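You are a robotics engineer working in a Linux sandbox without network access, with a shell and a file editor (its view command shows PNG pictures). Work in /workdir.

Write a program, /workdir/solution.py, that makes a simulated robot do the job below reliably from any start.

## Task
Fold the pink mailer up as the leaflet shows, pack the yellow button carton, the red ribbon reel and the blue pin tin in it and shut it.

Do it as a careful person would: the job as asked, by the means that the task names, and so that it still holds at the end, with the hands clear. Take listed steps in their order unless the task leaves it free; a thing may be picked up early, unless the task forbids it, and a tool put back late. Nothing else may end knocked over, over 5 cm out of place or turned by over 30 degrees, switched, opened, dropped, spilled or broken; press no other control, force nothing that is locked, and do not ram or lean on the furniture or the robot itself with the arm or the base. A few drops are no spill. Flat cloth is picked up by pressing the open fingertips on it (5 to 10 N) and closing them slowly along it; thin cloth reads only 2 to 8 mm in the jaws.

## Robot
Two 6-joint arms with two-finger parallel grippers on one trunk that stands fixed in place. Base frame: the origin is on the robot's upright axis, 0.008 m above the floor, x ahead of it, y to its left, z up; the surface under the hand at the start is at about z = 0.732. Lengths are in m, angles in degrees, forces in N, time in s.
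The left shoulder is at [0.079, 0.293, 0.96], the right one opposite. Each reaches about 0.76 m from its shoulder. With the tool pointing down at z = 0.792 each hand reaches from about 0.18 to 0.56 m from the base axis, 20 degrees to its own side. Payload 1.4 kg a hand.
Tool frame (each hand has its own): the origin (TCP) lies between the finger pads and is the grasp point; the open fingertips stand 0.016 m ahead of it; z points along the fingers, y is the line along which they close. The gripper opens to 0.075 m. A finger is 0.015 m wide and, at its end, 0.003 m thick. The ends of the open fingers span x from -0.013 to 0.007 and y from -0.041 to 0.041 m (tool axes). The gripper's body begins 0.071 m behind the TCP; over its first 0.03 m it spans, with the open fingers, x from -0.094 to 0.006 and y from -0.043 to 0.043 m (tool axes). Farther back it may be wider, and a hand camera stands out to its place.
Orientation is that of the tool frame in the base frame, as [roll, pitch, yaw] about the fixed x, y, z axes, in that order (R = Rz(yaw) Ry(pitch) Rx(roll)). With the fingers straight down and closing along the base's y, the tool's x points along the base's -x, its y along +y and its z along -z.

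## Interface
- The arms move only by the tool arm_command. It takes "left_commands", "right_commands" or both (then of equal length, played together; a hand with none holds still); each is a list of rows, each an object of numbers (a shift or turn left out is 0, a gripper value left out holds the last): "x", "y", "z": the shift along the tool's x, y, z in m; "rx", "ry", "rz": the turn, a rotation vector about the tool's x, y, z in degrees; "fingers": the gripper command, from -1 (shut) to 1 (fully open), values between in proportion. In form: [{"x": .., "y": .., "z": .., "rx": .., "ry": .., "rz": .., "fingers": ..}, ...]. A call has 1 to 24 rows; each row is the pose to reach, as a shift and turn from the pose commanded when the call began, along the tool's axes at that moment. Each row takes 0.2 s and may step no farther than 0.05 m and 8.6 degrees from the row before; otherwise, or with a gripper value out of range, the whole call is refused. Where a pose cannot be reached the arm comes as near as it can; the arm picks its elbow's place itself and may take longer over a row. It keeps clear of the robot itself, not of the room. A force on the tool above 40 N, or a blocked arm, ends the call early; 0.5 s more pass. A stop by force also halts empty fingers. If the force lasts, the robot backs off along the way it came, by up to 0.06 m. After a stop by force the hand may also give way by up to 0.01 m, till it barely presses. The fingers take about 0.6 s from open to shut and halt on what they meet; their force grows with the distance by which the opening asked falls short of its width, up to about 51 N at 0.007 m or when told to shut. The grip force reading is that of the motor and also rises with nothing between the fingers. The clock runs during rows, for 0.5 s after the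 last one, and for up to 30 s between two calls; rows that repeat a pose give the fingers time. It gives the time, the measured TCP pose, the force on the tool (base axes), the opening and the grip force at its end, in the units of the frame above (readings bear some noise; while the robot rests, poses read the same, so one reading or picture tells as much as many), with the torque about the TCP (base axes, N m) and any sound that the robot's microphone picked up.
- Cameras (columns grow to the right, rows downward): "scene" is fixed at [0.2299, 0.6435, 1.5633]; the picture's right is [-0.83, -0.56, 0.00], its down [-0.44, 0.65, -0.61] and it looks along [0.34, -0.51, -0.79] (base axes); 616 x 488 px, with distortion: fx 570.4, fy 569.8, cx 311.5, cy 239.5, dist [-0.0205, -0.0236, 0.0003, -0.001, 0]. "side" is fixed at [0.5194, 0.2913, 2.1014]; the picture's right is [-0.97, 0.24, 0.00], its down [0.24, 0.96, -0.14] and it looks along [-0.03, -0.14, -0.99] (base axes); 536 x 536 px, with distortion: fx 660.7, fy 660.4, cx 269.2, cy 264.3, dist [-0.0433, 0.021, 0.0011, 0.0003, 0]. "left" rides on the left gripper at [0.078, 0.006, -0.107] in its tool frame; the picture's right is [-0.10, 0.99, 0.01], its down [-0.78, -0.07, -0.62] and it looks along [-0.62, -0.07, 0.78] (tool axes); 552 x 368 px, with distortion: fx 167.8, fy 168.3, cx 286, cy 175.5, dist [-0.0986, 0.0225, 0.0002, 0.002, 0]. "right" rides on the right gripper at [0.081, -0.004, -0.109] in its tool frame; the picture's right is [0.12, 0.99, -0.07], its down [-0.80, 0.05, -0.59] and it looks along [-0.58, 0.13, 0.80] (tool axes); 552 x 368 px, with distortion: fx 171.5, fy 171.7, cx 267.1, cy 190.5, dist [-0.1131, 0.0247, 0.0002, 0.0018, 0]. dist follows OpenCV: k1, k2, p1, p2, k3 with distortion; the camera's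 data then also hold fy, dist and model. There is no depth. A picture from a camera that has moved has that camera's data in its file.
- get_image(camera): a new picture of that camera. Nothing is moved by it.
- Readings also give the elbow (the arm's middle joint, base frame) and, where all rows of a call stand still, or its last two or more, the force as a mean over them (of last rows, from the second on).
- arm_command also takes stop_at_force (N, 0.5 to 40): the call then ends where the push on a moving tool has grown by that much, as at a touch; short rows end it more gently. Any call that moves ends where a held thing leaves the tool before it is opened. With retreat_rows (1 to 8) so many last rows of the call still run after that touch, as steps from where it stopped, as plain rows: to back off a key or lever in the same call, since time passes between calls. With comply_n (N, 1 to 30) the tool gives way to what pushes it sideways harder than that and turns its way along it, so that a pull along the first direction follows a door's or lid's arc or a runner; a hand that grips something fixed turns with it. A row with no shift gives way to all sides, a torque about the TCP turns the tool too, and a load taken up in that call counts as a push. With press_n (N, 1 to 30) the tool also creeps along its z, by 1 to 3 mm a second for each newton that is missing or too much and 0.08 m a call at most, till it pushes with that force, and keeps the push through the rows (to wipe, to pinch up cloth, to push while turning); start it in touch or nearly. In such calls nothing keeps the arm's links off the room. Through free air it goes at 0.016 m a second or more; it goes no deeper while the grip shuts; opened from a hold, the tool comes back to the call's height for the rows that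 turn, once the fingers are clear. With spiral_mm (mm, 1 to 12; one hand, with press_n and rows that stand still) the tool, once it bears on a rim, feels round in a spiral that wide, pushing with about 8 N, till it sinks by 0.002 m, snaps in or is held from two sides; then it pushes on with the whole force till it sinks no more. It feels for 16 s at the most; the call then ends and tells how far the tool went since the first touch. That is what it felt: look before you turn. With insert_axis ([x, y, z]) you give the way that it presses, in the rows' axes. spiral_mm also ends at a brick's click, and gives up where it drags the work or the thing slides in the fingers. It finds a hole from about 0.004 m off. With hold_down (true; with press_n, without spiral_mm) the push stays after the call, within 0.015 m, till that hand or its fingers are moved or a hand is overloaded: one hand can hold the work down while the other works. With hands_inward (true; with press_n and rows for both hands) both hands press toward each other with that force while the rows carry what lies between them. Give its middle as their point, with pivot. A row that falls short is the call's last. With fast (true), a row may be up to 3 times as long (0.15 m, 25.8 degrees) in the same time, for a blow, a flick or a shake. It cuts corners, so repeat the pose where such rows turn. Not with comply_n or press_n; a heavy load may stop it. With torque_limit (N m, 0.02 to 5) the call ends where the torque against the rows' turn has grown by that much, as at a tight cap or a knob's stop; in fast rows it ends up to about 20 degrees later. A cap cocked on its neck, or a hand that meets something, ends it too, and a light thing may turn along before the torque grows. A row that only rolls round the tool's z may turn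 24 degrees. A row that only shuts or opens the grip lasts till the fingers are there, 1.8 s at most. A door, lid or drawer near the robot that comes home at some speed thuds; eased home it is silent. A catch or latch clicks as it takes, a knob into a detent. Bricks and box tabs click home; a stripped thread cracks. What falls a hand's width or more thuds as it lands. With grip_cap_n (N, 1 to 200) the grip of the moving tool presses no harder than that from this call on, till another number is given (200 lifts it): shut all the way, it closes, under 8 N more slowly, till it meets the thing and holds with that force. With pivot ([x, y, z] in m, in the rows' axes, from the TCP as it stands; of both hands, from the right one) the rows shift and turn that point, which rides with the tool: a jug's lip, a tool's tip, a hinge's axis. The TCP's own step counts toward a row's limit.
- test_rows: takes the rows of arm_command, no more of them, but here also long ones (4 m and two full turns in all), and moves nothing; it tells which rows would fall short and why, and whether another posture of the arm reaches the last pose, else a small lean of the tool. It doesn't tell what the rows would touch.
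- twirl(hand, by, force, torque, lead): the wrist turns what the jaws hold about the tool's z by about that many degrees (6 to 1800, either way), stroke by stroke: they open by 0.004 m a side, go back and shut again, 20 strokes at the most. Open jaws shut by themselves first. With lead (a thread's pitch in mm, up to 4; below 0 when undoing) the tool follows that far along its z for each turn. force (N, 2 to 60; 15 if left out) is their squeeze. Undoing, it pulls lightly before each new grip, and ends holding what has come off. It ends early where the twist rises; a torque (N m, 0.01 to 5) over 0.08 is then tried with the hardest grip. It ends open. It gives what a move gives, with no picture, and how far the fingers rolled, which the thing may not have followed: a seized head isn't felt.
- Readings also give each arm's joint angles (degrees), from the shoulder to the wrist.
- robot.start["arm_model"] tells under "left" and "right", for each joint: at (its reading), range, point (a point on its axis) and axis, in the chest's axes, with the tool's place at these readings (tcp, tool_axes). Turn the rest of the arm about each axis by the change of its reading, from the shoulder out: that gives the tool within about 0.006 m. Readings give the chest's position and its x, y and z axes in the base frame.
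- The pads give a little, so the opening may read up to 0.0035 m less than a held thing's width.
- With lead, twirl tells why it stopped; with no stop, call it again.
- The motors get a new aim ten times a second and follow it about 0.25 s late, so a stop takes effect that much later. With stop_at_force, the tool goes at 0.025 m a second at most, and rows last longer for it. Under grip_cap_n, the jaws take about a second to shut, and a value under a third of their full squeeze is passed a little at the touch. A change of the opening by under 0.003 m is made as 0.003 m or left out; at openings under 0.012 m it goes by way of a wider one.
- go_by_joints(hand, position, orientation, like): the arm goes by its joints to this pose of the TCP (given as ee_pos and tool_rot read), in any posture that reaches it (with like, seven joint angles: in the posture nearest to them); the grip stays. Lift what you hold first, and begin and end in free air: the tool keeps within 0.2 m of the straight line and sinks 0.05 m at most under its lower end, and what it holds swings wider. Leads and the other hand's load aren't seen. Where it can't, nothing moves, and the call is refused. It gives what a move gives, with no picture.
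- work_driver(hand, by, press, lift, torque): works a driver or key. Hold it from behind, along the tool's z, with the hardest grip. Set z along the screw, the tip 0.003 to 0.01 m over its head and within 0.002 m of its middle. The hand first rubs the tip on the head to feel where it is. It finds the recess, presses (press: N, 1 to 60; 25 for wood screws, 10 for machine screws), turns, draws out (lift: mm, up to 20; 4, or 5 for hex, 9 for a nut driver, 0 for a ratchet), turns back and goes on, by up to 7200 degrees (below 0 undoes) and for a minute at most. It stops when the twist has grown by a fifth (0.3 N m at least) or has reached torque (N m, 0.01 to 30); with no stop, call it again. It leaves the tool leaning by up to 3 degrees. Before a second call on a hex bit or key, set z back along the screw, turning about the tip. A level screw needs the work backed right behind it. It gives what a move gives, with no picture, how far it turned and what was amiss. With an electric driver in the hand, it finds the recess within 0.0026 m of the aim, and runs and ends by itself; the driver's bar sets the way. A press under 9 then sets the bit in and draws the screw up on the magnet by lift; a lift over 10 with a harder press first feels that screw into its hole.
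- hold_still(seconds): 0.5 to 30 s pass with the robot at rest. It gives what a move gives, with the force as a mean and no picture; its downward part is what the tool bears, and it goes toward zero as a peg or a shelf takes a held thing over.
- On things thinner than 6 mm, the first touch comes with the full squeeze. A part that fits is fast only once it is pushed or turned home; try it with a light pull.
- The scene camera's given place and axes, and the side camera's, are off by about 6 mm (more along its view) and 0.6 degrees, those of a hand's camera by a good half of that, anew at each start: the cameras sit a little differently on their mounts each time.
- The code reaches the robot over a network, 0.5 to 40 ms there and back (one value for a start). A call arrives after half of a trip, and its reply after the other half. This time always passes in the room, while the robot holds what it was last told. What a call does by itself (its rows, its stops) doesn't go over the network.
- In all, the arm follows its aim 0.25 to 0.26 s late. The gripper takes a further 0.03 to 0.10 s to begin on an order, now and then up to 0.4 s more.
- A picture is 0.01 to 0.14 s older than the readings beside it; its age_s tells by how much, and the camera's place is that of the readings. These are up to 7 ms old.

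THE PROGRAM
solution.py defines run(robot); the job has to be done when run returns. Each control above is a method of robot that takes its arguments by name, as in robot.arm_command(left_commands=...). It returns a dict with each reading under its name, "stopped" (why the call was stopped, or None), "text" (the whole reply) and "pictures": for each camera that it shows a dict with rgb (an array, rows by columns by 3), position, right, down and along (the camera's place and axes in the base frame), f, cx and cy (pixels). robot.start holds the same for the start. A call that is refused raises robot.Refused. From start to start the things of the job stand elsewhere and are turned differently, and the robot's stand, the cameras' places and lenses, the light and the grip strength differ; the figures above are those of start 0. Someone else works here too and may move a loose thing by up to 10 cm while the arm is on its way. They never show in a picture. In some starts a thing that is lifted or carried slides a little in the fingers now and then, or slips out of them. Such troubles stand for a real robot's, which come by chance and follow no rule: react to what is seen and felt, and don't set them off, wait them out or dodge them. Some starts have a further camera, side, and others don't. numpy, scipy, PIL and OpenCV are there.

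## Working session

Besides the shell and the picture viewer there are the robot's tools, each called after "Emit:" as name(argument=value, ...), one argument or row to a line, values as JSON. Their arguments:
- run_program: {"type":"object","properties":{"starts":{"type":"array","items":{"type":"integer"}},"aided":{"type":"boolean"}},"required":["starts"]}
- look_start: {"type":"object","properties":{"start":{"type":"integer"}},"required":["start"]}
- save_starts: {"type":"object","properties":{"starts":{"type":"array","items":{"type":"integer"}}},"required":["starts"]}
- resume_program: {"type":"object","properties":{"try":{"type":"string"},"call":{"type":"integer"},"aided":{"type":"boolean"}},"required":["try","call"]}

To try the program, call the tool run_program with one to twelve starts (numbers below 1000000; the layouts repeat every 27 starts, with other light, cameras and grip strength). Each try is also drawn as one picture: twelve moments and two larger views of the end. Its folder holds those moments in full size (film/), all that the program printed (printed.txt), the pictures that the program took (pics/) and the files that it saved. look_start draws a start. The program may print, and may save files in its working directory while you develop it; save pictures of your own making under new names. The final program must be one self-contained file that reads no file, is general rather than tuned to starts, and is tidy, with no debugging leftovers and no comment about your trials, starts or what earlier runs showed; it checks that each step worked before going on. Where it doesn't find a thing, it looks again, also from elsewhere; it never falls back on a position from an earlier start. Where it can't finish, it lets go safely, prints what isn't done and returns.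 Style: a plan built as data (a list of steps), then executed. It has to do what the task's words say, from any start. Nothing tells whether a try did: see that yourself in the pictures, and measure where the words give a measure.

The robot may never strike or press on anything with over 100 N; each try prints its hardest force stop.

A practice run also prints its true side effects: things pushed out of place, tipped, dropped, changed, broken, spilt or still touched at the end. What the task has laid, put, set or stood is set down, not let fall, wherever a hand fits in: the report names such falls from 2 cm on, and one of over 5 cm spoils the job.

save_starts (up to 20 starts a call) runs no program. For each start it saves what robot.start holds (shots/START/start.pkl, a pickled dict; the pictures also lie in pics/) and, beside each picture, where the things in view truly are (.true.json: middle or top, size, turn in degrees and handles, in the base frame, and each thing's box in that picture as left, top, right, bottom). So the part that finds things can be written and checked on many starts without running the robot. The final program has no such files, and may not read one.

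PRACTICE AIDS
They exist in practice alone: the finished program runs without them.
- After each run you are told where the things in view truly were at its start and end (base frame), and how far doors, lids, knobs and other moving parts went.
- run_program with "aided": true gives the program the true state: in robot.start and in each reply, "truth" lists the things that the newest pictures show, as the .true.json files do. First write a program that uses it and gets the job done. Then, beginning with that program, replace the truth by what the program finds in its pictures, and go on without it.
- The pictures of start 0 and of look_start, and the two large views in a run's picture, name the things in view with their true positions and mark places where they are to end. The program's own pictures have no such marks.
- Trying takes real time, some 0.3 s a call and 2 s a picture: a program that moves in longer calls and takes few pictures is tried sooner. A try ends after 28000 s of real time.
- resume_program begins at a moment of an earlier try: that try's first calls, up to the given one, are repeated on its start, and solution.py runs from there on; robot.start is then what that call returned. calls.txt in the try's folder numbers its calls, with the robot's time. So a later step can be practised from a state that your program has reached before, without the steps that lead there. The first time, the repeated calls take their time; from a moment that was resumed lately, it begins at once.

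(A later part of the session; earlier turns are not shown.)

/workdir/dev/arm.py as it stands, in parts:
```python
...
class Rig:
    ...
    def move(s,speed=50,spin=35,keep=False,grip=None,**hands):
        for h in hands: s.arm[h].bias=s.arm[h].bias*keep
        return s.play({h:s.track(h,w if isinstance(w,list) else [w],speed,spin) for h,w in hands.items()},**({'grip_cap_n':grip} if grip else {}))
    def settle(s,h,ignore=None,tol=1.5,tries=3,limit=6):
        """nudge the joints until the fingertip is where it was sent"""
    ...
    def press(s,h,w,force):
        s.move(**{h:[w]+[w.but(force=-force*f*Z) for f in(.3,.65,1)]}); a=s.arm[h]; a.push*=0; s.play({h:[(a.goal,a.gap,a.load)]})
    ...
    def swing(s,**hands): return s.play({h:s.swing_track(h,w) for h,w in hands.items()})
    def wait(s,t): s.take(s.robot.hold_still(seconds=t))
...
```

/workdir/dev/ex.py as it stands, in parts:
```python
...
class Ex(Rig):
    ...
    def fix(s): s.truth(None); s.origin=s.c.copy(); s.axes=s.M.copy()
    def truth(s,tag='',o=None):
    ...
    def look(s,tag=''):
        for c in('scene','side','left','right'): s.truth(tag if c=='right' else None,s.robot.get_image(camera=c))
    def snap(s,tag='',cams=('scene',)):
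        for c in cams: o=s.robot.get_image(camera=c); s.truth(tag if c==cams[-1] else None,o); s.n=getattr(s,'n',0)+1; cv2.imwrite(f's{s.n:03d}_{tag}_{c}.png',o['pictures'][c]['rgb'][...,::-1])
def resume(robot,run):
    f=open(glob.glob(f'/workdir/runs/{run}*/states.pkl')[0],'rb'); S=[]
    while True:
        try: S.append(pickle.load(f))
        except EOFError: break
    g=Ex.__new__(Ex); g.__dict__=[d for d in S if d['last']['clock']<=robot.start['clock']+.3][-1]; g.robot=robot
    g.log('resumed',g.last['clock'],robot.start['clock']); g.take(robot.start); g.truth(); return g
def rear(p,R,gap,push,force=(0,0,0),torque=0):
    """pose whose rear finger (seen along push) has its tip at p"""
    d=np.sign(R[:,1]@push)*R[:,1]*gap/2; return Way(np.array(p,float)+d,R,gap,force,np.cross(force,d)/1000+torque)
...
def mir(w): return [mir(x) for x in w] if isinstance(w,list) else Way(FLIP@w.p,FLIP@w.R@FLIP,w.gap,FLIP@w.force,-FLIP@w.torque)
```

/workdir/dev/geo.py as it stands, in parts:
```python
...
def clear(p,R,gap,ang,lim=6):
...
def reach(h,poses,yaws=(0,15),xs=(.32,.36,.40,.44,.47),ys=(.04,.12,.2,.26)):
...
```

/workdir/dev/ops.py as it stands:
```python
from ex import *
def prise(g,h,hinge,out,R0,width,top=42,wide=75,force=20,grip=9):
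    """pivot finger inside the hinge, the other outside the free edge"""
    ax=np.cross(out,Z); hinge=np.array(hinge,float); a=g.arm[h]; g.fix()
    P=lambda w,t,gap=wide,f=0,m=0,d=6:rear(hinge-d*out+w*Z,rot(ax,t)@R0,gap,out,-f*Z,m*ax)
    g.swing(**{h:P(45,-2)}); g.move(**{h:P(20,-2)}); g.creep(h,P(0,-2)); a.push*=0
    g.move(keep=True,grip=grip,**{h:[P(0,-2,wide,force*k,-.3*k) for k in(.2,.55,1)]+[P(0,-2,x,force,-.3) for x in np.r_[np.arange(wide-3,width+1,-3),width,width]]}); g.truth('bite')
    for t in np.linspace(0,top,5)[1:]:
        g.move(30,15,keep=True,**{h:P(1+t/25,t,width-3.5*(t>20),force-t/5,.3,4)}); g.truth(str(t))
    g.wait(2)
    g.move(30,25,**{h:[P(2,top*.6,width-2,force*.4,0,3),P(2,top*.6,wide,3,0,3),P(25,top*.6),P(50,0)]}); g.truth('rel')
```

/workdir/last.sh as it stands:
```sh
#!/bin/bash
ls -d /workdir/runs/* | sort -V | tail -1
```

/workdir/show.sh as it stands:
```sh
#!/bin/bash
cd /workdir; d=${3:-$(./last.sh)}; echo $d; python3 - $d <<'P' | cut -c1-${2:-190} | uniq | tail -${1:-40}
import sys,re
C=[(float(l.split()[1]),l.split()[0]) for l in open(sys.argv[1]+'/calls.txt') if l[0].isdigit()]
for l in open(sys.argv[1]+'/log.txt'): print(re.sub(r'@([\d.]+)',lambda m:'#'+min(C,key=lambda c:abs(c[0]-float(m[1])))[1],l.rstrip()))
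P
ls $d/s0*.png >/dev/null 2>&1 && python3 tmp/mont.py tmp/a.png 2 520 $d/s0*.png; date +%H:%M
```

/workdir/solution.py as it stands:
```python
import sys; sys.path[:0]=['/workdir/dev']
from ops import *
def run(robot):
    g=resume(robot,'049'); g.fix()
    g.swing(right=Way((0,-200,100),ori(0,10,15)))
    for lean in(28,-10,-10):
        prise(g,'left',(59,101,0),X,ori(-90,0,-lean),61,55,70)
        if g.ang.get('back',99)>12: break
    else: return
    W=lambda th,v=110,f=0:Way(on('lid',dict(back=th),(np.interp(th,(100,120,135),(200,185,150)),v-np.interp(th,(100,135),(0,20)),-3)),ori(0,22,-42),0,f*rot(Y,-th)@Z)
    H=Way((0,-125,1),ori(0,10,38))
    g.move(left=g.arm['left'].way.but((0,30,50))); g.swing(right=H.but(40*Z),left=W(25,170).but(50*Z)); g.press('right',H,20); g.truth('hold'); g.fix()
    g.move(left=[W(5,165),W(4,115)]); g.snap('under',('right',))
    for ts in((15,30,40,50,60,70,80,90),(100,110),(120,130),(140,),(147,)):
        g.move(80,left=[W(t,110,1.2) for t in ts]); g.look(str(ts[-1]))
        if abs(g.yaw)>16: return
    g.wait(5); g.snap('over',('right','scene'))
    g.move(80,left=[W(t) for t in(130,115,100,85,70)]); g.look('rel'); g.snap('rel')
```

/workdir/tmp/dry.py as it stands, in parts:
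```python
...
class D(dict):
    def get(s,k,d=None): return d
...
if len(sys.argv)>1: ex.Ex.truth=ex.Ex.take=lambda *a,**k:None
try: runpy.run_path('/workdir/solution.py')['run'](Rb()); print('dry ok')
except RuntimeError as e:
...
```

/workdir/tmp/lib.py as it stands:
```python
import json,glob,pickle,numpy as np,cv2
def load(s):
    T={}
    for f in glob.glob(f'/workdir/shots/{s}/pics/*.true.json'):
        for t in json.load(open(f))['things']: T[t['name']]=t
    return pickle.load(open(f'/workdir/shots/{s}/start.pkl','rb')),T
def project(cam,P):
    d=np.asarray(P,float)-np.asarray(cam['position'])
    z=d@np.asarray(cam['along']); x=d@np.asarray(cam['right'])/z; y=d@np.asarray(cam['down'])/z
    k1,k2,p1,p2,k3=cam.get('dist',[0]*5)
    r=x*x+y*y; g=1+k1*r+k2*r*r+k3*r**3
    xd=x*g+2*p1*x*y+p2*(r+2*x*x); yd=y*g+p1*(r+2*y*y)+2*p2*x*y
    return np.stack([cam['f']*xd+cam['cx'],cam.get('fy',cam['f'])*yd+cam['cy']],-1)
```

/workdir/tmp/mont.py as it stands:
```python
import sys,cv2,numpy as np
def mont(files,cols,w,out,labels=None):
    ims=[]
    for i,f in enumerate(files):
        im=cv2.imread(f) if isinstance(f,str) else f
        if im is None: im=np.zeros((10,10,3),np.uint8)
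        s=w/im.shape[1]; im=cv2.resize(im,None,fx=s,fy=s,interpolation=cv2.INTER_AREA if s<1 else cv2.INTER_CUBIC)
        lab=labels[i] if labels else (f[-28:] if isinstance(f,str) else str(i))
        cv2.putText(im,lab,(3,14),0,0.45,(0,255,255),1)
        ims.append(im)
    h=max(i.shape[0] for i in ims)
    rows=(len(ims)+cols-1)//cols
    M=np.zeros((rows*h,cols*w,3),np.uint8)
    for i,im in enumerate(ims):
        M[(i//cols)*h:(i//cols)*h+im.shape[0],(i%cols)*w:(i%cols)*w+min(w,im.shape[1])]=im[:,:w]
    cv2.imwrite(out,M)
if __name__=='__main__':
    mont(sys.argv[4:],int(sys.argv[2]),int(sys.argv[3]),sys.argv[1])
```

```bash
cd /workdir && ./show.sh 28
```

```text
/workdir/runs/063_start7
resumed 13.1 13.1
 #12 c -11,2,0 5,0  | l 3,124,31 e3,-1,1 F0,0,-2 g0 r 3,-121,33 e3,4,3 F0,-1,-2 g0
bite #18 c 1,-0,0 5,0  | l 86,103,0 e3,2,2 F4,-0,16 g65
13.75 #19 c 1,-0,0 5,0 back=14 bearL=14 | l 85,103,10 e-0,2,1 F2,-0,15 g65
27.5 #20 c 1,-0,0 5,0 back=0 bearL=0 | l 78,102,15 e-2,1,-0 F-0,0,13 g57
41.25 #21 c 1,-0,0 5,0  | l 73,101,21 e-3,0,-1 F-4,2,18 g56
55.0 #22 c 2,-0,0 5,0  | l 68,101,25 e-4,0,-2 F-4,2,13 g56
rel #24 c 1,-0,0 5,0  | l 94,101,51 e6,-0,1 F-3,-1,0 g70
bite #29 c 1,-0,0 5,0  | l 87,100,-1 e3,-1,0 F2,1,16 g65
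13.75 #30 c 1,-0,0 5,0 back=18 bearL=4 | l 85,99,8 e1,-2,-1 F4,-0,13 g65
27.5 #31 c 1,-0,0 5,0 back=1 bearL=1 | l 80,99,14 e-0,-2,-1 F1,0,11 g57
41.25 #32 c 1,-0,0 5,0  | l 75,100,20 e-1,-1,-1 F-0,1,10 g57
55.0 #33 c 1,-0,0 5,0  | l 70,100,25 e-1,-1,-1 F-2,-1,11 g57
rel #35 c 1,-0,0 5,0  | l 91,101,50 e3,0,-0 F-3,2,0 g70
bite #40 c 0,0,0 5,0  | l 87,101,-1 e4,-0,0 F3,0,17 g65
13.75 #41 c 0,0,0 5,0 back=16 bearL=7 | l 86,100,8 e2,-1,-1 F3,0,14 g62
27.5 #42 c 0,0,0 5,0 back=1 bearL=0 | l 82,101,14 e1,-0,-1 F1,0,11 g58
41.25 #43 c 0,0,0 5,0  | l 78,101,21 e1,-1,-1 F2,1,7 g58
55.0 #44 c 0,0,0 5,0  | l 71,101,26 e-0,-0,-1 F-2,-0,11 g58
rel #46 c -0,-1,0 5,0  | l 92,99,51 e4,-2,1 F-4,1,0 g70
12:44
```

```bash
cd /workdir && python3 - <<'E'
s=open('dev/ops.py').read()
a=s.index("    g.move(keep=True,grip"); 
s=s[:a]+'''    g.move(keep=True,**{h:[P(0,-2,wide,force*k,-.3*k) for k in(.2,.55,1)]})
    g.move(keep=True,grip=grip,**{h:P(0,-2,width+4,force,-.3).but(gap=width-8)}); g.truth('bite'); g.log(g.last[h+'_gripper_force'])
    for t in(10,20,30,42,top):
        g.move(50,25,keep=True,**{h:P(1+t/25,t,width+4-t/15,force-t/8,.3,5).but(gap=width-8)}); g.truth(str(t)+' '+str(g.last[h+'_gripper_force']))
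        if a.width<width-5: break
    else: g.wait(2)
    g.move(30,25,**{h:[P(2,t*.6,width,force*.4,0,3).but(gap=width-8),P(2,t*.6,wide,3,0,3),P(25,t*.6),P(50,0)]}); g.truth('rel')
'''
open('dev/ops.py','w').write(s)
s=open('solution.py').read()
s=s.replace("for lean in(28,-10,-10):","for lean,grip in((-10,12),(-10,18),(28,14),(-20,14)):").replace("61,55,70)","61,55,70,24,grip)").replace("(59,101,0)","(59,100,0)")
open('solution.py','w').write(s)
E
python3 tmp/dry.py 049 12
```

```text
dry ok
```

Emit:
resume_program(
  try="059_start7",
  call=12,
  aided=true,
)

```text
start 7: the program ran to its end; ended at 77 s after 63 calls; force stops 0; side effects: notions mailer right side is still touched; picture: runs/064_start7/film.png
truly, at the start (base frame, m): pink mailer middle [0.348, 0.094, 0.741], turned -79.0 degrees; yellow button carton middle [0.457, -0.227, 0.757], turned 136.0 degrees; pink mailer inside top [0.352, 0.095, 0.742], turned -79.0 degrees; red ribbon reel middle [0.307, -0.225, 0.758], turned 7.0 degrees; blue pin tin middle [0.376, -0.238, 0.756], turned 52.0 degrees; pink mailer front wall middle [0.259, 0.077, 0.741], turned to 0.0 degrees (shut 90.0, open 0.0); pink mailer right front ear middle [0.283, -0.037, 0.741], turned to -0.0 degrees (shut 90.0, open 0.0); notions board middle [0.373, -0.232, 0.744], turned -87.0 degrees; pink mailer right outer wall middle [0.372, -0.028, 0.741], turned to -0.0 degrees (shut 90.0, open 0.0); pink mailer right wall top middle [0.379, -0.063, 0.741], turned to 0.0 degrees (shut 90.0, open 0.0); pink mailer right inner wall middle [0.385, -0.096, 0.741], turned to 0.0 degrees (shut 90.0, open 0.0); pink mailer left front ear middle [0.237, 0.191, 0.741], turned to -0.0 degrees (shut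 90.0, open 0.0); pink mailer back wall middle [0.437, 0.112, 0.741], turned to -0.0 degrees (shut 90.0, open 0.0); pink mailer left outer wall middle [0.323, 0.217, 0.741], turned to -0.0 degrees (shut 90.0, open 0.0); pink mailer right back ear middle [0.458, -0.002, 0.741], turned to 0.0 degrees (shut 90.0, open 0.0); pink mailer left wall top middle [0.316, 0.251, 0.741], turned to 0.0 degrees (shut 90.0, open 0.0)
truly, at the end (base frame, m): pink mailer middle [0.363, 0.102, 0.741], turned -83.0 degrees; yellow button carton middle [0.457, -0.227, 0.757], turned 136.0 degrees; pink mailer inside top [0.367, 0.102, 0.742], turned -83.0 degrees; blue pin tin middle [0.376, -0.238, 0.756], turned 52.0 degrees; pink mailer right outer wall middle [0.378, -0.022, 0.741], turned to -0.0 degrees (shut 90.0, open 0.0); pink mailer right wall top middle [0.383, -0.057, 0.741], turned to 0.7 degrees (shut 90.0, open 0.0); pink mailer right inner wall middle [0.387, -0.091, 0.741], turned to -0.0 degrees (shut 90.0, open 0.0); pink mailer right back ear middle [0.465, -0.003, 0.75], turned to -0.7 degrees (shut 90.0, open 0.0); pink mailer right front ear middle [0.289, -0.024, 0.742], turned to 1.3 degrees (shut 90.0, open 0.0); pink mailer left lid wing middle [0.522, 0.227, 0.783], turned to 16.5 degrees (shut 90.0, open 0.0); pink mailer left back ear middle [0.436, 0.228, 0.751], turned to 0.8 degrees (shut 90.0, open 0.0); pink mailer back wall middle [0.452, 0.113, 0.751], turned to 17.7 degrees (shut 90.0, open 0.0); pink mailer front wall middle [0.274, 0.091, 0.741], turned to 0.0 degrees (shut 90.0, open 0.0); pink mailer lid middle [0.536, 0.123, 0.776], turned to -1.2 degrees (shut 90.0, open 0.0); pink mailer right lid wing middle [0.55, 0.019, 0.777], turned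 to -0.0 degrees (shut 90.0, open 0.0); pink mailer left outer wall middle [0.348, 0.226, 0.741], turned to 0.1 degrees (shut 90.0, open 0.0)
truly, parts that move: pink mailer front wall turns from 90 (shut) to 0 (open) degrees: 0 at the start, 0 to 0 on the way, 0 at the end; pink mailer right front ear turns from 90 (shut) to 0 (open) degrees: -0 at the start, -0 to 1.3 on the way, 1.3 at the end; pink mailer right outer wall turns from 90 (shut) to 0 (open) degrees: -0 at the start, -0 to -0 on the way, -0 at the end; pink mailer right wall top turns from 90 (shut) to 0 (open) degrees: 0 at the start, 0 to 0.7 on the way, 0.7 at the end; pink mailer right inner wall turns from 90 (shut) to 0 (open) degrees: 0 at the start, 0 to 0 on the way, -0 at the end; pink mailer left front ear turns from 90 (shut) to 0 (open) degrees: -0 at the start, -0 to 0.5 on the way, 0.5 at the end; pink mailer back wall turns from 90 (shut) to 0 (open) degrees: -0 at the start, -0 to 57.3 on the way, 17.7 at the end; pink mailer left outer wall turns from 90 (shut) to 0 (open) degrees: -0 at the start, -0 to 0.4 on the way, 0.1 at the end
```

```bash
cd /workdir && ./show.sh 28
```

```text
/workdir/runs/064_start7
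resumed 13.1 13.1
 #12 c -11,2,0 5,0  | l 3,124,31 e3,-1,1 F0,0,-2 g0 r 3,-121,33 e3,4,3 F0,-1,-2 g0
bite #19 c 1,-1,0 5,0  | l 87,99,-1 e1,-1,0 F3,0,21 g66
14.5
10 11.2 #20 c 1,-1,0 5,0 back=13 | l 86,99,5 e0,-1,-2 F2,1,20 g66
20 0.1 #21 c 2,-1,0 5,0 back=2 | l 79,99,9 e-4,-1,-4 F1,0,17 g53
rel #22 c 2,-1,0 5,0  | l 92,100,51 e4,-0,1 F-2,2,0 g70
bite #28 c 1,-0,0 5,0  | l 87,99,-1 e2,-1,0 F4,2,20 g66
13.9
10 9.1 #29 c 1,-0,0 5,0 back=14 | l 88,99,5 e2,-1,-2 F3,2,18 g61
20 15.5 #30 c 0,0,0 5,0 back=23 bearL=3 | l 89,98,10 e5,-2,-3 F3,1,16 g56
30 15.6 #31 c 0,0,0 5,0 back=32 | l 86,98,15 e5,-2,-3 F4,2,14 g56
42 15.7 #32 c 0,0,1 5,0 back=44 | l 81,98,19 e4,-2,-4 F5,1,12 g56
55 15.8 #33 c 0,0,0 5,0 back=57 | l 74,100,23 e2,-0,-6 F2,2,16 g56
rel #35 c -3,-1,0 5,0 back=23 bearL=1 | l 92,98,50 e4,-2,-0 F-4,1,0 g70
hold #39 c -3,-1,0 5,0  | r -3,-127,-2 e-3,-2,-3 F-0,-1,22 g0
under #40 c 0,0,0 5,0  | l 199,116,6 e-1,1,-1 F4,1,-2 g0
90 #42 c -5,-3,0 7,0 back=18 wingL=16 | l 60,111,139 e-2,1,-2 F3,1,-1 g0
110 #47 c -5,-3,0 7,0  | l 6,103,122 e-10,-2,-4 F3,1,0 g0
130 #52 c -5,-3,0 7,0  | l -16,92,74 e-12,-1,-7 F0,1,2 g0
140 #57 c -5,-3,0 7,0  | l -21,90,54 e-13,-0,-7 F-0,-0,2 g0
147 #62 c -5,-3,0 7,0  | l -27,90,46 e-12,-0,-6 F0,1,2 g0
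over #67 c -5,-3,0 7,0  | l -25,90,47 e-10,-0,-5 F1,1,2 g0
rel #70 c -5,-3,0 7,0  | l 109,110,132 e-1,0,1 F-2,0,-1 g0
12:46
```

```bash
cd /workdir && cat > solution.py <<'E'
import sys; sys.path[:0]=['/workdir/dev']
from ops import *
I=np.interp
def run(robot):
    g=resume(robot,'064'); g.fix()
    W=lambda th,v=58,f=0,n=0:Way(on('lid',dict(back=th),(I(th,(30,90,135),(255,235,200)),v,n+I(th,(20,90),(-25,-3)))),ori(0,I(th,(20,100),(22,0)),-42),0,f*rot(Y,-th)@Z)
    g.move(left=[W(20,110,0,60),W(20,100,0,15),W(20,85),W(20)]); g.truth('under')
    for ts in((30,40,50),(60,70,80,90),(100,110,120,130,140),(150,)):
        g.move(80,left=[W(t,58,1.2) for t in ts]); g.look(str(ts[-1]))
        if abs(g.yaw)>16: return
    g.wait(5); g.snap('over',('right','scene'))
    g.move(80,left=[W(t) for t in(130,115,100,85,75)]+[W(75,170,0,0).but(40*Z)]); g.look('rel')
    H=g.arm['right'].way.but(force=(0,0,0)); g.move(right=[H,H.but((0,-60,80))],left=Way((0,200,150),ori(0,0,-20)))
    for k in range(2):
        prise(g,'left',(-59,40,0),-X,ori(-90,0,-8),62.3,45,75,24,16)
        if g.ang.get('front',99)>12: break
E
python3 tmp/dry.py 064 39
```

```text
dry ok
```

```bash
cd /workdir && cat > solution.py <<'E'
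import sys; sys.path[:0]=['/workdir/dev']
from ops import *
I=np.interp
def run(robot):
    g=resume(robot,'064'); g.fix()
    for k in range(3):
        prise(g,'left',(-59,40,0),-X,ori(-90,0,-5),62.3,48,75,24,16)
        if g.ang.get('front',99)>12: break
    else: return
    O=lambda lean:rot(Y,-lean)@ori(90,0,30)
    P=lambda u,w,lean=6,gap=75,f=(0,0,0):rear((u,-25,w),O(lean),gap,X,f)
    def A(r,th,lean=20,gap=40,fr=0,fn=0,deep=0):
        N=rot(Y,th); p=-59*X+N@(-r,0,-1)+deep*O(lean)[:,2]/.866; return P(p[0],p[2],lean,gap,N@(fr,0,fn))
    g.fix(); L=Way((30,15,1),ori(0,0,-35))
    g.swing(left=L.but(40*Z),right=P(-130,50,20,50)); g.press('left',L,20); g.fix()
    g.move(right=[P(-130,20,20,50),P(-128,3,20,50)]); g.truth('under')
    g.move(40,right=[A(62,t,20,40,1,1.5,17) for t in(20,30,42,55,70)]); g.truth('70')
    g.move(40,right=[A(46,t,20,40,0,3) for t in(85,100,115,130,140,149)]); g.truth('149')
    g.settle('right'); g.wait(5); g.truth('over')
    g.move(right=[A(46,t) for t in(130,110,90)]+[P(-75,46,20,50),P(-80,90,20,50)]); g.truth('rel')
    W=lambda th,v=58,f=0,n=0:Way(on('lid',dict(back=th),(I(th,(30,90,135),(255,235,200)),v,n+I(th,(20,90),(-25,-3)))),ori(0,I(th,(20,100),(22,0)),-42),0,f*rot(Y,-th)@Z)
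    H=Way((0,-125,1),ori(0,10,38))
    g.move(left=[L,L.but(90*Z),L.but((40,130,110))],right=P(-60,100,10,0).but(-90*Y)); g.swing(right=H.but(90*Z),left=W(20,110,0,70)); g.press('right',H,20); g.truth('hold'); g.fix()
    g.move(left=[W(20,100,0,15),W(20,85),W(20)]); g.truth('under')
    for ts in((30,40,50),(60,70,80,90),(100,110,120,130,140),(150,)):
        g.move(80,left=[W(t,58,1.2) for t in ts]); g.look(str(ts[-1]))
        if abs(g.yaw)>16: return
    g.wait(5); g.snap('over',('right','scene'))
    g.move(80,left=[W(t) for t in(130,115,100,85,75)]+[W(75,170,0,0).but(40*Z)]); g.look('rel')
E
python3 tmp/dry.py 064 35
```

```text
dry ok
```

Emit:
resume_program(
  try="064_start7",
  call=35,
  aided=true,
)

```text
start 7: the program crashed; ended at 88 s after 29 calls; force stops 0; side effects: notions mailer front is still touched; picture: runs/065_start7/film.png
truly, at the start (base frame, m): pink mailer middle [0.348, 0.094, 0.741], turned -79.0 degrees; yellow button carton middle [0.457, -0.227, 0.757], turned 136.0 degrees; pink mailer inside top [0.352, 0.095, 0.742], turned -79.0 degrees; red ribbon reel middle [0.307, -0.225, 0.758], turned 7.0 degrees; blue pin tin middle [0.376, -0.238, 0.756], turned 52.0 degrees; pink mailer front wall middle [0.259, 0.077, 0.741], turned to 0.0 degrees (shut 90.0, open 0.0); pink mailer right front ear middle [0.283, -0.037, 0.741], turned to -0.0 degrees (shut 90.0, open 0.0); notions board middle [0.373, -0.232, 0.744], turned -87.0 degrees; pink mailer right outer wall middle [0.372, -0.028, 0.741], turned to -0.0 degrees (shut 90.0, open 0.0); pink mailer right wall top middle [0.379, -0.063, 0.741], turned to 0.0 degrees (shut 90.0, open 0.0); pink mailer right inner wall middle [0.385, -0.096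, 0.741], turned to 0.0 degrees (shut 90.0, open 0.0); pink mailer left front ear middle [0.237, 0.191, 0.741], turned to -0.0 degrees (shut 90.0, open 0.0); pink mailer back wall middle [0.437, 0.112, 0.741], turned to -0.0 degrees (shut 90.0, open 0.0); pink mailer left outer wall middle [0.323, 0.217, 0.741], turned to -0.0 degrees (shut 90.0, open 0.0); pink mailer right back ear middle [0.458, -0.002, 0.741], turned to 0.0 degrees (shut 90.0, open 0.0); pink mailer left wall top middle [0.316, 0.251, 0.741], turned to 0.0 degrees (shut 90.0, open 0.0)
truly, at the end (base frame, m): pink mailer middle [0.368, 0.105, 0.741], turned -85.0 degrees; yellow button carton middle [0.457, -0.227, 0.757], turned 136.0 degrees; pink mailer inside top [0.372, 0.105, 0.742], turned -85.0 degrees; red ribbon reel middle [0.307, -0.225, 0.758], turned 7.0 degrees; blue pin tin middle [0.376, -0.238, 0.756], turned 52.0 degrees; pink mailer front wall middle [0.288, 0.097, 0.764], turned to 47.8 degrees (shut 90.0, open 0.0); pink mailer left front ear middle [0.279, 0.213, 0.763], turned to 0.5 degrees (shut 90.0, open 0.0); pink mailer left outer wall middle [0.357, 0.229, 0.741], turned to 0.1 degrees (shut 90.0, open 0.0); pink mailer right inner wall middle [0.385, -0.089, 0.741], turned to -0.0 degrees (shut 90.0, open 0.0); pink mailer right wall top middle [0.382, -0.055, 0.741], turned to 0.1 degrees (shut 90.0, open 0.0); pink mailer left wall top middle [0.353, 0.264, 0.741], turned to 0.1 degrees (shut 90.0, open 0.0); pink mailer right outer wall middle [0.379, -0.02, 0.741], turned to 0.1 degrees (shut 90.0, open 0.0); pink mailer right front ear middle [0.299, -0.018, 0.763], turned to 0.0 degrees (shut 90.0, open 0.0); pink mailer right back ear middle [0.465, -0.003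, 0.753], turned to 0.0 degrees (shut 90.0, open 0.0); pink mailer back wall middle [0.456, 0.112, 0.753], turned to 23.0 degrees (shut 90.0, open 0.0); pink mailer left inner wall middle [0.35, 0.298, 0.741], turned to -0.0 degrees (shut 90.0, open 0.0)
truly, parts that move: pink mailer front wall turns from 90 (shut) to 0 (open) degrees: 0 at the start, 0 to 47.8 on the way, 47.8 at the end; pink mailer right front ear turns from 90 (shut) to 0 (open) degrees: -0 at the start, -0 to -0 on the way, 0 at the end; pink mailer right outer wall turns from 90 (shut) to 0 (open) degrees: -0 at the start, -0 to 0.1 on the way, 0.1 at the end; pink mailer right wall top turns from 90 (shut) to 0 (open) degrees: 0 at the start, 0 to 0.1 on the way, 0.1 at the end; pink mailer right inner wall turns from 90 (shut) to 0 (open) degrees: 0 at the start, 0 to 0 on the way, -0 at the end; pink mailer left front ear turns from 90 (shut) to 0 (open) degrees: -0 at the start, -0 to 0.5 on the way, 0.5 at the end; pink mailer back wall turns from 90 (shut) to 0 (open) degrees: -0 at the start, -0 to 57.3 on the way, 23 at the end; pink mailer left outer wall turns from 90 (shut) to 0 (open) degrees: -0 at the start, -0 to 0.4 on the way, 0.1 at the end
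Traceback (most recent call last):
  File "solution.py", line 7, in run
    prise(g,'left',(-59,40,0),-X,ori(-90,0,-5),62.3,48,75,24,16)
    ~~~~~^^^^^^^^^^^^^^^^^^^^^^^^^^^^^^^^^^^^^^^^^^^^^^^^^^^^^^^
  File "/workdir/dev/ops.py", line 10, in prise
    g.move(50,25,keep=True,**{h:P(1+t/25,t,width+4-t/15,force-t/8,.3,5).but(gap=width-8)}); g.truth(str(t)+' '+str(g.last[h+'_gripper_force']))
    ~~~~~~^^^^^^^^^^^^^^^^^^^^^^^^^^^^^^^^^^^^^^^^^^^^^^^^^^^^^^^^^^^^^^^^^^^^^^^^^^^^^^^^
  File "/workdir/dev/arm.py", line 110, in move
    return s.play({h:s.track(h,w if isinstance(w,list) else [w],speed,spin) for h,w in hands.items()},**({'grip_cap_n':grip} if grip else {}))
                     ~~~~~~~^^^^^^^^^^^^^^^^^^^^^^^^^^^^^^^^^^^^^^^^^^^^^^^
  File "/workdir/dev/arm.py", line 104, in track
    if e>0.01: raise RuntimeError(f'UNREACHABLE {h} {e} {q.round()}')
               ^^^^^^^^^^^^^^^^^^^^^^^^^^^^^^^^^^^^^^^^^^^^^^^^^^^^^^
RuntimeError: UNREACHABLE left 0.013394192290401511 [ 26.  63.  73.  86.  63. -70.]
```

```bash
cd /workdir && ./show.sh 28
```

```text
/workdir/runs/065_start7
resumed 48.0 48.0
 #35 c -3,-1,0 5,0 back=23 bearL=1 | l 92,98,50 e4,-2,-0 F-3,2,1 g70
bite #41 c -1,0,0 5,0  | l -92,42,-2 e-6,2,-1 F-4,-0,25 g64
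16.6
10 13.8 #42 c -1,0,0 5,0 front=13 | l -90,42,6 e-4,2,-2 F-3,-0,22 g64
20 0.1 #43 c -1,0,0 5,0 front=0 | l -84,42,9 e1,2,-4 F-2,1,20 g54
rel #44 c -1,0,0 5,0  | l -90,40,49 e1,0,-1 F3,-1,-0 g75
bite #50 c 0,0,0 5,0  | l -90,41,-2 e-4,1,-1 F-5,1,26 g66
15.9
10 13.2 #51 c 0,0,0 5,0 front=13 | l -88,41,5 e-2,1,-2 F-3,1,23 g66
20 9.6 #52 c 0,0,0 5,0 front=24 | l -86,41,10 e-2,1,-3 F-2,1,21 g65
30 0.1 #53 c 0,0,0 5,0 front=6 | l -82,40,13 e-1,-0,-5 F-1,0,19 g56
rel #54 c 1,-0,0 5,0  | l -93,39,50 e-3,-1,0 F3,-1,-1 g75
bite #60 c -2,-1,0 5,0  | l -90,40,-2 e-4,0,-1 F-4,-1,25 g67
16.2
10 12.6 #61 c -2,-1,0 5,0 front=19 | l -89,40,5 e-3,0,-2 F-2,-0,23 g66
20 16.1 #62 c 0,0,0 5,0 front=26 | l -89,40,11 e-4,-0,-2 F-1,-0,18 g60
30 11.5 #63 c 0,0,0 5,0 front=36 | l -86,40,15 e-4,0,-3 F-3,-0,20 g59
42 10.8 #64 c 0,0,0 5,0 front=48 | l -81,41,20 e-4,1,-4 F-3,0,16 g59
12:49
```

```bash
cd /workdir && python3 - <<'E'
s=open('solution.py').read()
a=s.index("    for k in range(3):"); b=s.index("    O=lambda")
s=s[:a].replace("'064'","'065'")+'''    P=lambda w,t,gap=75,f=0:rear((-56,40,w),rot(Y,t)@ori(-90,0,-5),gap,-X,-f*Z)
    g.move(30,25,left=[P(2,25,60,9).but(gap=54.3),P(2,25,75,3),P(25,25),P(50,0)]); g.truth('rel')
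'''+s[b:]
open('solution.py','w').write(s)
E
python3 tmp/dry.py 065 64
```

```text
dry ok
```

Emit:
resume_program(
  try="065_start7",
  call=64,
  aided=true,
)

```text
start 7: the program ran to its end; ended at 150 s after 45 calls; force stops 0; side effects: notions mailer right side is still touched; picture: runs/066_start7/film.png
truly, at the start (base frame, m): pink mailer middle [0.348, 0.094, 0.741], turned -79.0 degrees; yellow button carton middle [0.457, -0.227, 0.757], turned 136.0 degrees; pink mailer inside top [0.352, 0.095, 0.742], turned -79.0 degrees; red ribbon reel middle [0.307, -0.225, 0.758], turned 7.0 degrees; blue pin tin middle [0.376, -0.238, 0.756], turned 52.0 degrees; pink mailer front wall middle [0.259, 0.077, 0.741], turned to 0.0 degrees (shut 90.0, open 0.0); pink mailer right front ear middle [0.283, -0.037, 0.741], turned to -0.0 degrees (shut 90.0, open 0.0); notions board middle [0.373, -0.232, 0.744], turned -87.0 degrees; pink mailer right outer wall middle [0.372, -0.028, 0.741], turned to -0.0 degrees (shut 90.0, open 0.0); pink mailer right wall top middle [0.379, -0.063, 0.741], turned to 0.0 degrees (shut 90.0, open 0.0); pink mailer right inner wall middle [0.385, -0.096, 0.741], turned to 0.0 degrees (shut 90.0, open 0.0); pink mailer left front ear middle [0.237, 0.191, 0.741], turned to -0.0 degrees (shut 90.0, open 0.0); pink mailer back wall middle [0.437, 0.112, 0.741], turned to -0.0 degrees (shut 90.0, open 0.0); pink mailer left outer wall middle [0.323, 0.217, 0.741], turned to -0.0 degrees (shut 90.0, open 0.0); pink mailer right back ear middle [0.458, -0.002, 0.741], turned to 0.0 degrees (shut 90.0, open 0.0); pink mailer left wall top middle [0.316, 0.251, 0.741], turned to 0.0 degrees (shut 90.0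, open 0.0)
truly, at the end (base frame, m): pink mailer middle [0.369, 0.099, 0.741], turned -85.0 degrees; yellow button carton middle [0.457, -0.227, 0.757], turned 136.0 degrees; pink mailer inside top [0.373, 0.099, 0.743], turned -85.0 degrees; red ribbon reel middle [0.307, -0.225, 0.758], turned 7.0 degrees; blue pin tin middle [0.376, -0.238, 0.756], turned 52.0 degrees; pink mailer right outer wall middle [0.38, -0.026, 0.741], turned to -0.0 degrees (shut 90.0, open 0.0); pink mailer right wall top middle [0.384, -0.061, 0.741], turned to 0.2 degrees (shut 90.0, open 0.0); pink mailer right inner wall middle [0.387, -0.095, 0.741], turned to -0.0 degrees (shut 90.0, open 0.0); pink mailer right front ear middle [0.313, -0.022, 0.771], turned to -13.9 degrees (shut 90.0, open 0.0); pink mailer right back ear middle [0.444, -0.011, 0.771], turned to -1.1 degrees (shut 90.0, open 0.0); pink mailer right lid wing middle [0.451, 0.0, 0.861], turned to -0.0 degrees (shut 90.0, open 0.0); pink mailer left lid wing middle [0.432, 0.21, 0.861], turned to -0.0 degrees (shut 90.0, open 0.0); pink mailer front wall middle [0.308, 0.093, 0.772], turned to 86.5 degrees (shut 90.0, open 0.0); pink mailer back wall middle [0.433, 0.105, 0.772], turned to 79.7 degrees (shut 90.0, open 0.0); pink mailer lid middle [0.442, 0.105, 0.86], turned to 7.8 degrees (shut 90.0, open 0.0); notions board middle [0.373, -0.232, 0.744], turned -87.0 degrees
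truly, parts that move: pink mailer front wall turns from 90 (shut) to 0 (open) degrees: 0 at the start, 0 to 148.1 on the way, 86.5 at the end; pink mailer right front ear turns from 90 (shut) to 0 (open) degrees: -0 at the start, -32.1 to -0 on the way, -13.9 at the end; pink mailer right outer wall turns from 90 (shut) to 0 (open) degrees: -0 at the start, -0 to 2.5 on the way, -0 at the end; pink mailer right wall top turns from 90 (shut) to 0 (open) degrees: 0 at the start, 0 to 0.2 on the way, 0.2 at the end; pink mailer right inner wall turns from 90 (shut) to 0 (open) degrees: 0 at the start, 0 to 0 on the way, -0 at the end; pink mailer left front ear turns from 90 (shut) to 0 (open) degrees: -0 at the start, -32.1 to 0.5 on the way, -13.9 at the end; pink mailer back wall turns from 90 (shut) to 0 (open) degrees: -0 at the start, -0 to 87.4 on the way, 79.7 at the end; pink mailer left outer wall turns from 90 (shut) to 0 (open) degrees: -0 at the start, -0 to 0.1 on the way, 0 at the end
```

```bash
cd /workdir && ./show.sh 28
```

```text
/workdir/runs/066_start7
resumed 88.0 88.0
 #64 c 0,0,0 5,0 front=48 | l -81,41,20 e-4,1,-4 F-4,1,17 g59
rel #65 c 0,0,0 5,0 front=20 | l -97,40,48 e-4,-0,-2 F3,-2,-0 g75
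under #69 c 0,0,0 5,0  | r -105,-27,9 e-1,-2,-2 F-1,0,5 g51
70 #70 c 0,0,0 5,0 front=51 | r -74,-27,38 e-17,-2,-11 F-7,-1,-0 g40
149 #71 c 0,0,0 5,0 fearL=-4 fearR=-4 front=137 | r -13,-25,33 e-12,-0,1 F-9,-4,10 g40
over #75 c 0,0,0 5,0 fearL=-32 fearR=-32 front=148 | r -8,-25,28 e-7,-0,-4 F-10,-2,12 g40
rel #76 c 0,0,0 5,0 fearL=-14 fearR=-14 front=87 | r -54,-24,101 e2,1,2 F-0,0,-1 g50
hold #80 c -0,-2,0 5,0  | r -6,-128,-2 e-6,-3,-3 F-2,-1,20 g0
under #81 c 0,0,1 5,1  | l 254,61,45 e3,3,2 F-0,1,2 g0
50 #82 c 0,0,4 5,3 back=47 lid=5 outerR=2 | l 189,61,134 e-3,3,-1 F6,1,-2 g0
90 #87 c 0,0,4 5,2 back=87 lid=9 | l 58,60,176 e-4,2,-0 F5,1,0 g0
140 #92 c 0,0,0 5,0 bearR=-2 lid=10 outerR=-0 | l -50,59,93 e-3,1,0 F3,2,2 g0
150 #97 c 0,0,0 5,0 bearR=-4 lid=19 | l -58,58,74 e3,0,1 F1,1,2 g0
over #102 c 0,0,0 5,0 bearR=-6 | l -60,57,74 e2,-1,1 F1,1,2 g0
rel #105 c 0,0,0 5,0 back=80 bearR=-1 lid=8 | l 113,173,214 e-1,3,1 F-6,-2,-1 g0
12:52
```

```bash
cd /workdir && cat >> dev/ops.py <<'E'
I=np.interp
def ear_way(s,e,r=45,w=16,off=4.5):
    """left ear of the front (s=-1) or back (s=1) wall"""
    d=np.array([-s*np.sin(np.radians(e)),np.cos(np.radians(e)),0]); n=np.array([-s*d[1],s*d[0],0])
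    pitch=I(e,(0,70,150),(-8,8,10)) if s>0 else I(e,(0,150),(8,-10))
    return Way(np.array([59*s,90,w])+r*d-off*n,rot(Y,-pitch)@ori(-90,0,-40))
E
cat > tmp/r.py <<'E'
import sys; sys.path[:0]=['/workdir/dev']
from ops import *
for s,n in((-1,'fearL'),(1,'bearL')):
    for e in(-25,0,30,50,70,90,120,150):
        w=ear_way(s,e); print(n,e,geo.clear(w.p,w.R,0,{'front':88,'back':88,'fearL':90,n:e},12))
    for h in('left','right'):
        W=[ear_way(s,e) for e in(-25,0,30,60,90,120,150)]; W=W if h=='left' else mir(W)
        geo.reach(h,[(w.p,w.R) for w in W],(0,),(.37,.40,.43,.46),(.04,.14,.24))
E
python3 tmp/r.py
```

```text
fearL -25 {'f->fearL': 0, 'f+>fearL': -1}
fearL 0 {'f->fearL': 2, 'f+>fearL': -1}
fearL 30 {'f->fearL': 1, 'f+>fearL': -1}
fearL 50 {'f->fearL': 1, 'f+>fearL': -1}
fearL 70 {'f->fearL': 1, 'f+>fearL': 0}
fearL 90 {'f->fearL': 1, 'f+>fearL': 1}
fearL 120 {'f->fearL': 0, 'f+>fearL': 1}
fearL 150 {'f->fearL': 1, 'f+>fearL': 3}
y 0.04        ok        ok        ok        ok |
y 0.14        ok        ok        ok        ok |
y 0.24    71@0:6    56@0:6    44@0:6    33@0:6 |
y 0.04        ok        ok        ok        ok |
y 0.14        ok        ok        ok        ok |
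y 0.24        ok        ok        ok        ok |
bearL -25 {'f->bearL': -1, 'f+>bearL': 0, 'body>wingL': 2}
bearL 0 {'f->bearL': -1, 'f+>bearL': 2, 'f->wingL': 10, 'body>wingL': 0}
bearL 30 {'f->bearL': -1, 'f+>bearL': 1, 'body>wingL': 1}
bearL 50 {'f->bearL': -1, 'f+>bearL': 1, 'body>wingL': -1}
bearL 70 {'f->bearL': 0, 'f+>bearL': 1}
bearL 90 {'f->bearL': 1, 'f+>bearL': 1}
bearL 120 {'f->fearL': 7, 'f->bearL': 1, 'f+>bearL': 0, 'body>wingL': 12}
bearL 150 {'body>lid': 3, 'f->bearL': 3, 'f+>bearL': 1, 'body>wingL': -1}
y 0.04        ok        ok        ok        ok |
y 0.14        ok        ok        ok        ok |
y 0.24    17@3:6     9@3:6    22@0:4    73@1:4 |
y 0.04        ok        ok        ok        ok |
y 0.14        ok        ok        ok      2@0: |
y 0.24        ok        ok     15@0:     35@0: |
```

```bash
cd /workdir && sed -i 's/(-8,8,10)/(-5,11,16)/; s/rot(Y,-pitch)@ori(-90,0,-40))/rot(Y,-pitch)@ori(-90,0,-I(e,(50,90),(44,40)) if s>0 else -38))/' dev/ops.py && cat >> dev/ops.py <<'E'
OTHER={'left':'right','right':'left'}
def side(h): return (lambda w:w) if h=='left' else mir
def ear(g,h,s,top=152):
    M=side(h); E=lambda e,f=0:M(ear_way(s,e).but(force=f*np.array([-s*np.cos(np.radians(e)),-np.sin(np.radians(e)),0])))
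    e0=-45 if s<0 else -40
    g.move(120,50,**{h:[M(ear_way(s,0).but((0,50,60))),M(ear_way(s,e0).but((0,50,50))),M(ear_way(s,e0).but((0,12,0)))]})
    for es in((-15,0,15,30),(45,60,75,90),(105,120,135,top)):
        g.move(50,**{h:[E(e,2) for e in es]}); g.truth(f'ear{es[-1]}')
    g.settle(h,Z,2,2); g.wait(5); g.look('held')
    g.move(50,**{h:[E(e) for e in(135,115,95,80)]+[E(80).but(M(Way((0,45,55),X*np.eye(3))).p)]}); g.look('rel')
E
cat > solution.py <<'E'
import sys; sys.path[:0]=['/workdir/dev']
from ops import *
def run(robot):
    g=resume(robot,'066')
    W=lambda th,r,v=58,f=0:Way(on('back',dict(back=th),(59+r,v,-3)),ori(0,0,-42),0,f*rot(Y,-th)@Z)
    for ts in(((102,165,58,1.5),(115,120,58,2),(122,80,50,3),(128,50,30,5)),((138,50,25,7),(149,50,25,12))):
        g.move(60,left=[W(*t) for t in ts]); g.look(str(ts[-1]))
    g.settle('left'); g.wait(5); g.look('over')
    g.move(80,left=[W(135,55,30),W(122,90,50),W(110,150),W(95,175),W(78,175),W(78,215,170)]); g.look('rel'); g.fix()
    g.swing(left=ear_way(1,0).but((0,60,100)))
    for h in('left','right'):
        ear(g,h,1); ear(g,h,-1)
        H=side(h)(Way((0,130,1),ori(0,10,-38))); o=OTHER[h]; U=g.arm[o].way.but(force=(0,0,0))
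        g.move(**{o:[U,U.but(U.R[:,2]*-90)]})
        if h=='right': break
        g.fix(); g.swing(left=H.but(H.R[:,2]*-70),right=mir(ear_way(1,0).but((0,60,70)))); g.press(h,H,20); g.fix()
    g.snap('ears',('scene','side'))
E
python3 tmp/dry.py 066 87
```

```text
UNREACHABLE left 0.022484086663431484 [-14.  47.  52.  86.  49. -14.] [9]
```

```bash
cd /workdir && python3 - <<'E'
s=open('dev/ops.py').read()
s=s.replace("[M(ear_way(s,0).but((0,50,60))),M(ear_way(s,e0).but((0,50,50))),M(ear_way(s,e0).but((0,12,0)))]","M([ear_way(s,0).but((-40*s,30,20)),ear_way(s,e0).but((0,42,15)),ear_way(s,e0).but((0,12,0))])")
open('dev/ops.py','w').write(s)
s=open('solution.py').read()
s=s.replace("ear_way(1,0).but((0,60,100))","U0").replace("ear_way(1,0).but((0,60,70))","U0").replace("def run","U0=Way((0,175,70),ori(-90,8,-35))\ndef run")
open('solution.py','w').write(s)
E
python3 tmp/dry.py 066 87
```

```text
UNREACHABLE left 0.022484086663431484 [-14.  47.  52.  86.  49. -14.] [10]
```

```bash
cd /workdir && sed -i 's/ori(0,0,-42),0,f/ori(0,I(th,(78,100),(15,0)),-42),0,f/' solution.py && python3 tmp/dry.py 066 87
```

```text
dry ok
```

Emit:
resume_program(
  try="066_start7",
  call=87,
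  aided=true,
)

```text
start 7: the program ran to its end; ended at 246 s after 96 calls; force stops 0; side effects: none; picture: runs/067_start7/film.png
truly, at the start (base frame, m): pink mailer middle [0.348, 0.094, 0.741], turned -79.0 degrees; yellow button carton middle [0.457, -0.227, 0.757], turned 136.0 degrees; pink mailer inside top [0.352, 0.095, 0.742], turned -79.0 degrees; red ribbon reel middle [0.307, -0.225, 0.758], turned 7.0 degrees; blue pin tin middle [0.376, -0.238, 0.756], turned 52.0 degrees; pink mailer front wall middle [0.259, 0.077, 0.741], turned to 0.0 degrees (shut 90.0, open 0.0); pink mailer right front ear middle [0.283, -0.037, 0.741], turned to -0.0 degrees (shut 90.0, open 0.0); notions board middle [0.373, -0.232, 0.744], turned -87.0 degrees; pink mailer right outer wall middle [0.372, -0.028, 0.741], turned to -0.0 degrees (shut 90.0, open 0.0); pink mailer right wall top middle [0.379, -0.063, 0.741], turned to 0.0 degrees (shut 90.0, open 0.0); pink mailer right inner wall middle [0.385, -0.096, 0.741], turned to 0.0 degrees (shut 90.0, open 0.0); pink mailer left front ear middle [0.237, 0.191, 0.741], turned to -0.0 degrees (shut 90.0, open 0.0); pink mailer back wall middle [0.437, 0.112, 0.741], turned to -0.0 degrees (shut 90.0, open 0.0); pink mailer left outer wall middle [0.323, 0.217, 0.741], turned to -0.0 degrees (shut 90.0, open 0.0); pink mailer right back ear middle [0.458, -0.002, 0.741], turned to 0.0 degrees (shut 90.0, open 0.0); pink mailer left wall top middle [0.316, 0.251, 0.741], turned to 0.0 degrees (shut 90.0, open 0.0)
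truly, at the end (base frame, m): pink mailer middle [0.37, 0.091, 0.741], turned -89.0 degrees; yellow button carton middle [0.457, -0.227, 0.757], turned 136.0 degrees; pink mailer inside top [0.374, 0.091, 0.743], turned -89.0 degrees; red ribbon reel middle [0.307, -0.225, 0.758], turned 7.0 degrees; blue pin tin middle [0.376, -0.238, 0.756], turned 52.0 degrees; pink mailer right wall top middle [0.372, -0.069, 0.741], turned to 1.0 degrees (shut 90.0, open 0.0); pink mailer left inner wall middle [0.369, 0.285, 0.741], turned to -0.0 degrees (shut 90.0, open 0.0); pink mailer right inner wall middle [0.372, -0.103, 0.742], turned to 1.0 degrees (shut 90.0, open 0.0); pink mailer right outer wall middle [0.372, -0.034, 0.741], turned to -0.0 degrees (shut 90.0, open 0.0); pink mailer left wall top middle [0.369, 0.251, 0.741], turned to 0.3 degrees (shut 90.0, open 0.0); pink mailer right back ear middle [0.435, -0.025, 0.771], turned to 1.2 degrees (shut 90.0, open 0.0); pink mailer right lid wing middle [0.441, -0.012, 0.862], turned to 22.6 degrees (shut 90.0, open 0.0); pink mailer right front ear middle [0.297, -0.025, 0.768], turned to -14.3 degrees (shut 90.0, open 0.0); pink mailer left outer wall middle [0.369, 0.216, 0.741], turned to 0.0 degrees (shut 90.0, open 0.0); pink mailer left front ear middle [0.326, 0.181, 0.778], turned to 87.7 degrees (shut 90.0, open 0.0); pink mailer left lid wing middle [0.443, 0.196, 0.861], turned to 11.2 degrees (shut 90.0, open 0.0)
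truly, parts that move: pink mailer front wall turns from 90 (shut) to 0 (open) degrees: 0 at the start, 0 to 148.1 on the way, 71.9 at the end; pink mailer right front ear turns from 90 (shut) to 0 (open) degrees: -0 at the start, -32.1 to -0 on the way, -14.3 at the end; pink mailer right outer wall turns from 90 (shut) to 0 (open) degrees: -0 at the start, -13.2 to 3.3 on the way, -0 at the end; pink mailer right wall top turns from 90 (shut) to 0 (open) degrees: 0 at the start, 0 to 1.2 on the way, 1 at the end; pink mailer right inner wall turns from 90 (shut) to 0 (open) degrees: 0 at the start, 0 to 1.1 on the way, 1 at the end; pink mailer left front ear turns from 90 (shut) to 0 (open) degrees: -0 at the start, -32.1 to 172 on the way, 87.7 at the end; pink mailer back wall turns from 90 (shut) to 0 (open) degrees: -0 at the start, -0 to 161 on the way, 81.2 at the end; pink mailer left outer wall turns from 90 (shut) to 0 (open) degrees: -0 at the start, -0.2 to 9.5 on the way, 0 at the end
```

```bash
cd /workdir && ./show.sh 28
```

```text
/workdir/runs/067_start7
resumed 135.0 135.0
 #87 c 0,0,4 5,2 back=87 lid=9 | l 58,60,176 e-4,2,-0 F4,1,0 g0
(128, 50, 30, 5) #88 c 0,0,0 5,0 back=137 bearL=-2 bearR=-3 lid=2 outerR=-0 | l 20,32,42 e-11,2,1 F-1,4,7 g0
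(149, 50, 25, 12) #93 c 0,0,0 5,0 back=143 bearL=-9 bearR=-10 | l 13,33,36 e-5,8,7 F6,10,21 g0
over #101 c 0,0,0 5,0 back=161 bearL=-73 bearR=-74 front=69 lid=-8 | l 5,26,18 e-12,1,-10 F1,10,23 g0
rel #107 c 0,0,0 5,0 back=95 bearR=-38 lid=0 | l 108,172,209 e1,2,-1 F-4,-1,-1 g0
ear30 #114 c 0,0,0 5,0 back=102 bearL=-38 | l 75,145,33 e35,14,17 F4,3,9 g0
ear90 #115 c 4,-2,5 4,3 outerR=3 wingL=20 | l 23,97,20 e9,3,4 F3,5,-1 g0
ear152 #116 c 17,-10,0 -2,0 bearL=-51 outerR=-0 | l 45,87,10 e11,34,-6 F-5,11,5 g0
held #119 c 24,-14,1 -5,0  | l 56,79,10 e22,26,-6 F-0,16,4 g0
rel #124 c 6,-8,0 2,0 bearL=-38 wingL=11 | l 16,147,71 e0,-0,-0 F-1,0,-1 g0
ear30 #130 c 6,-8,0 2,0 fearL=22 | l -31,129,19 e10,-2,3 F-3,1,1 g0
ear90 #131 c 6,-8,0 2,0 fearL=89 | l -13,90,18 e1,-5,2 F-3,2,2 g0
ear152 #132 c 6,-8,0 2,0 back=95 fearL=172 front=75 | l -44,52,14 e-10,-0,-2 F3,1,0 g0
held #135 c 6,-8,0 2,0 fearL=153 | l -34,53,17 e-0,0,1 F3,-0,-1 g0
rel #140 c 6,-8,0 2,0 fearL=88 | l -14,148,71 e1,0,0 F0,-1,-2 g0
ear30 #150 c -1,0,3 2,2 bearR=19 outerL=2 outerR=-6 wingR=3 | r 39,-131,18 e-1,0,2 F4,-2,-2 g0
ear90 #151 c -1,1,15 2,10 bearR=34 outerL=10 outerR=-13 wingR=53 | r 42,-101,42 e28,-7,26 F-2,-12,5 g0
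ear152 #152 c -2,0,0 2,0 back=127 bearR=-0 outerL=-0 outerR=0 wingR=24 | r 51,-48,29 e17,5,13 F-3,-3,1 g0
held #155 c -2,0,0 2,0  | r 34,-50,34 e1,2,18 F4,3,-1 g0
rel #160 c -5,-1,0 0,0 bearR=1 | r 16,-147,70 e0,-0,-1 F2,1,-1 g0
ear30 #166 c -5,-1,0 0,0  | r -23,-124,24 e17,7,8 F-3,-1,2 g0
ear90 #167 c -5,-1,0 0,0 wingR=23 | r -10,-84,21 e4,11,5 F-4,-2,1 g0
ear152 #168 c -5,-1,0 0,0 back=82 front=72 | r -47,-49,15 e-13,3,-1 F-3,-2,0 g0
held #171 c -5,-1,0 0,0  | r -30,-52,16 e4,1,-0 F-2,-0,-0 g0
rel #176 c -5,-1,0 0,0  | r -14,-147,71 e1,0,-0 F2,2,-1 g0
ears #181 c -6,-1,0 1,0  | l -14,184,71 e2,-1,0 F1,-1,-2 g0
12:58
```

```bash
cd /workdir && python3 - <<'E'
s=open('dev/ops.py').read()
s=s.replace("[E(e,2) for e in es]","[E(e,.8) for e in es]").replace("g.settle(h,Z,2,2); g.wait(5); g.look('held')","g.wait(5); g.truth('held')")
open('dev/ops.py','w').write(s)
s=open('solution.py').read()
a=s.index("    for ts in(("); b=s.index("    g.move(80,left=[W(135")
s=s[:a].replace("'066'","'067'")+"    g.move(60,left=W(140,50,30,8)); g.wait(5); g.look('over')\n"+s[b:].replace("W(135,55,30),W(122,90,50)","W(128,55,30),W(118,90,50)")
open('solution.py','w').write(s)
E
python3 tmp/dry.py 067 88
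```

```text
dry ok
```

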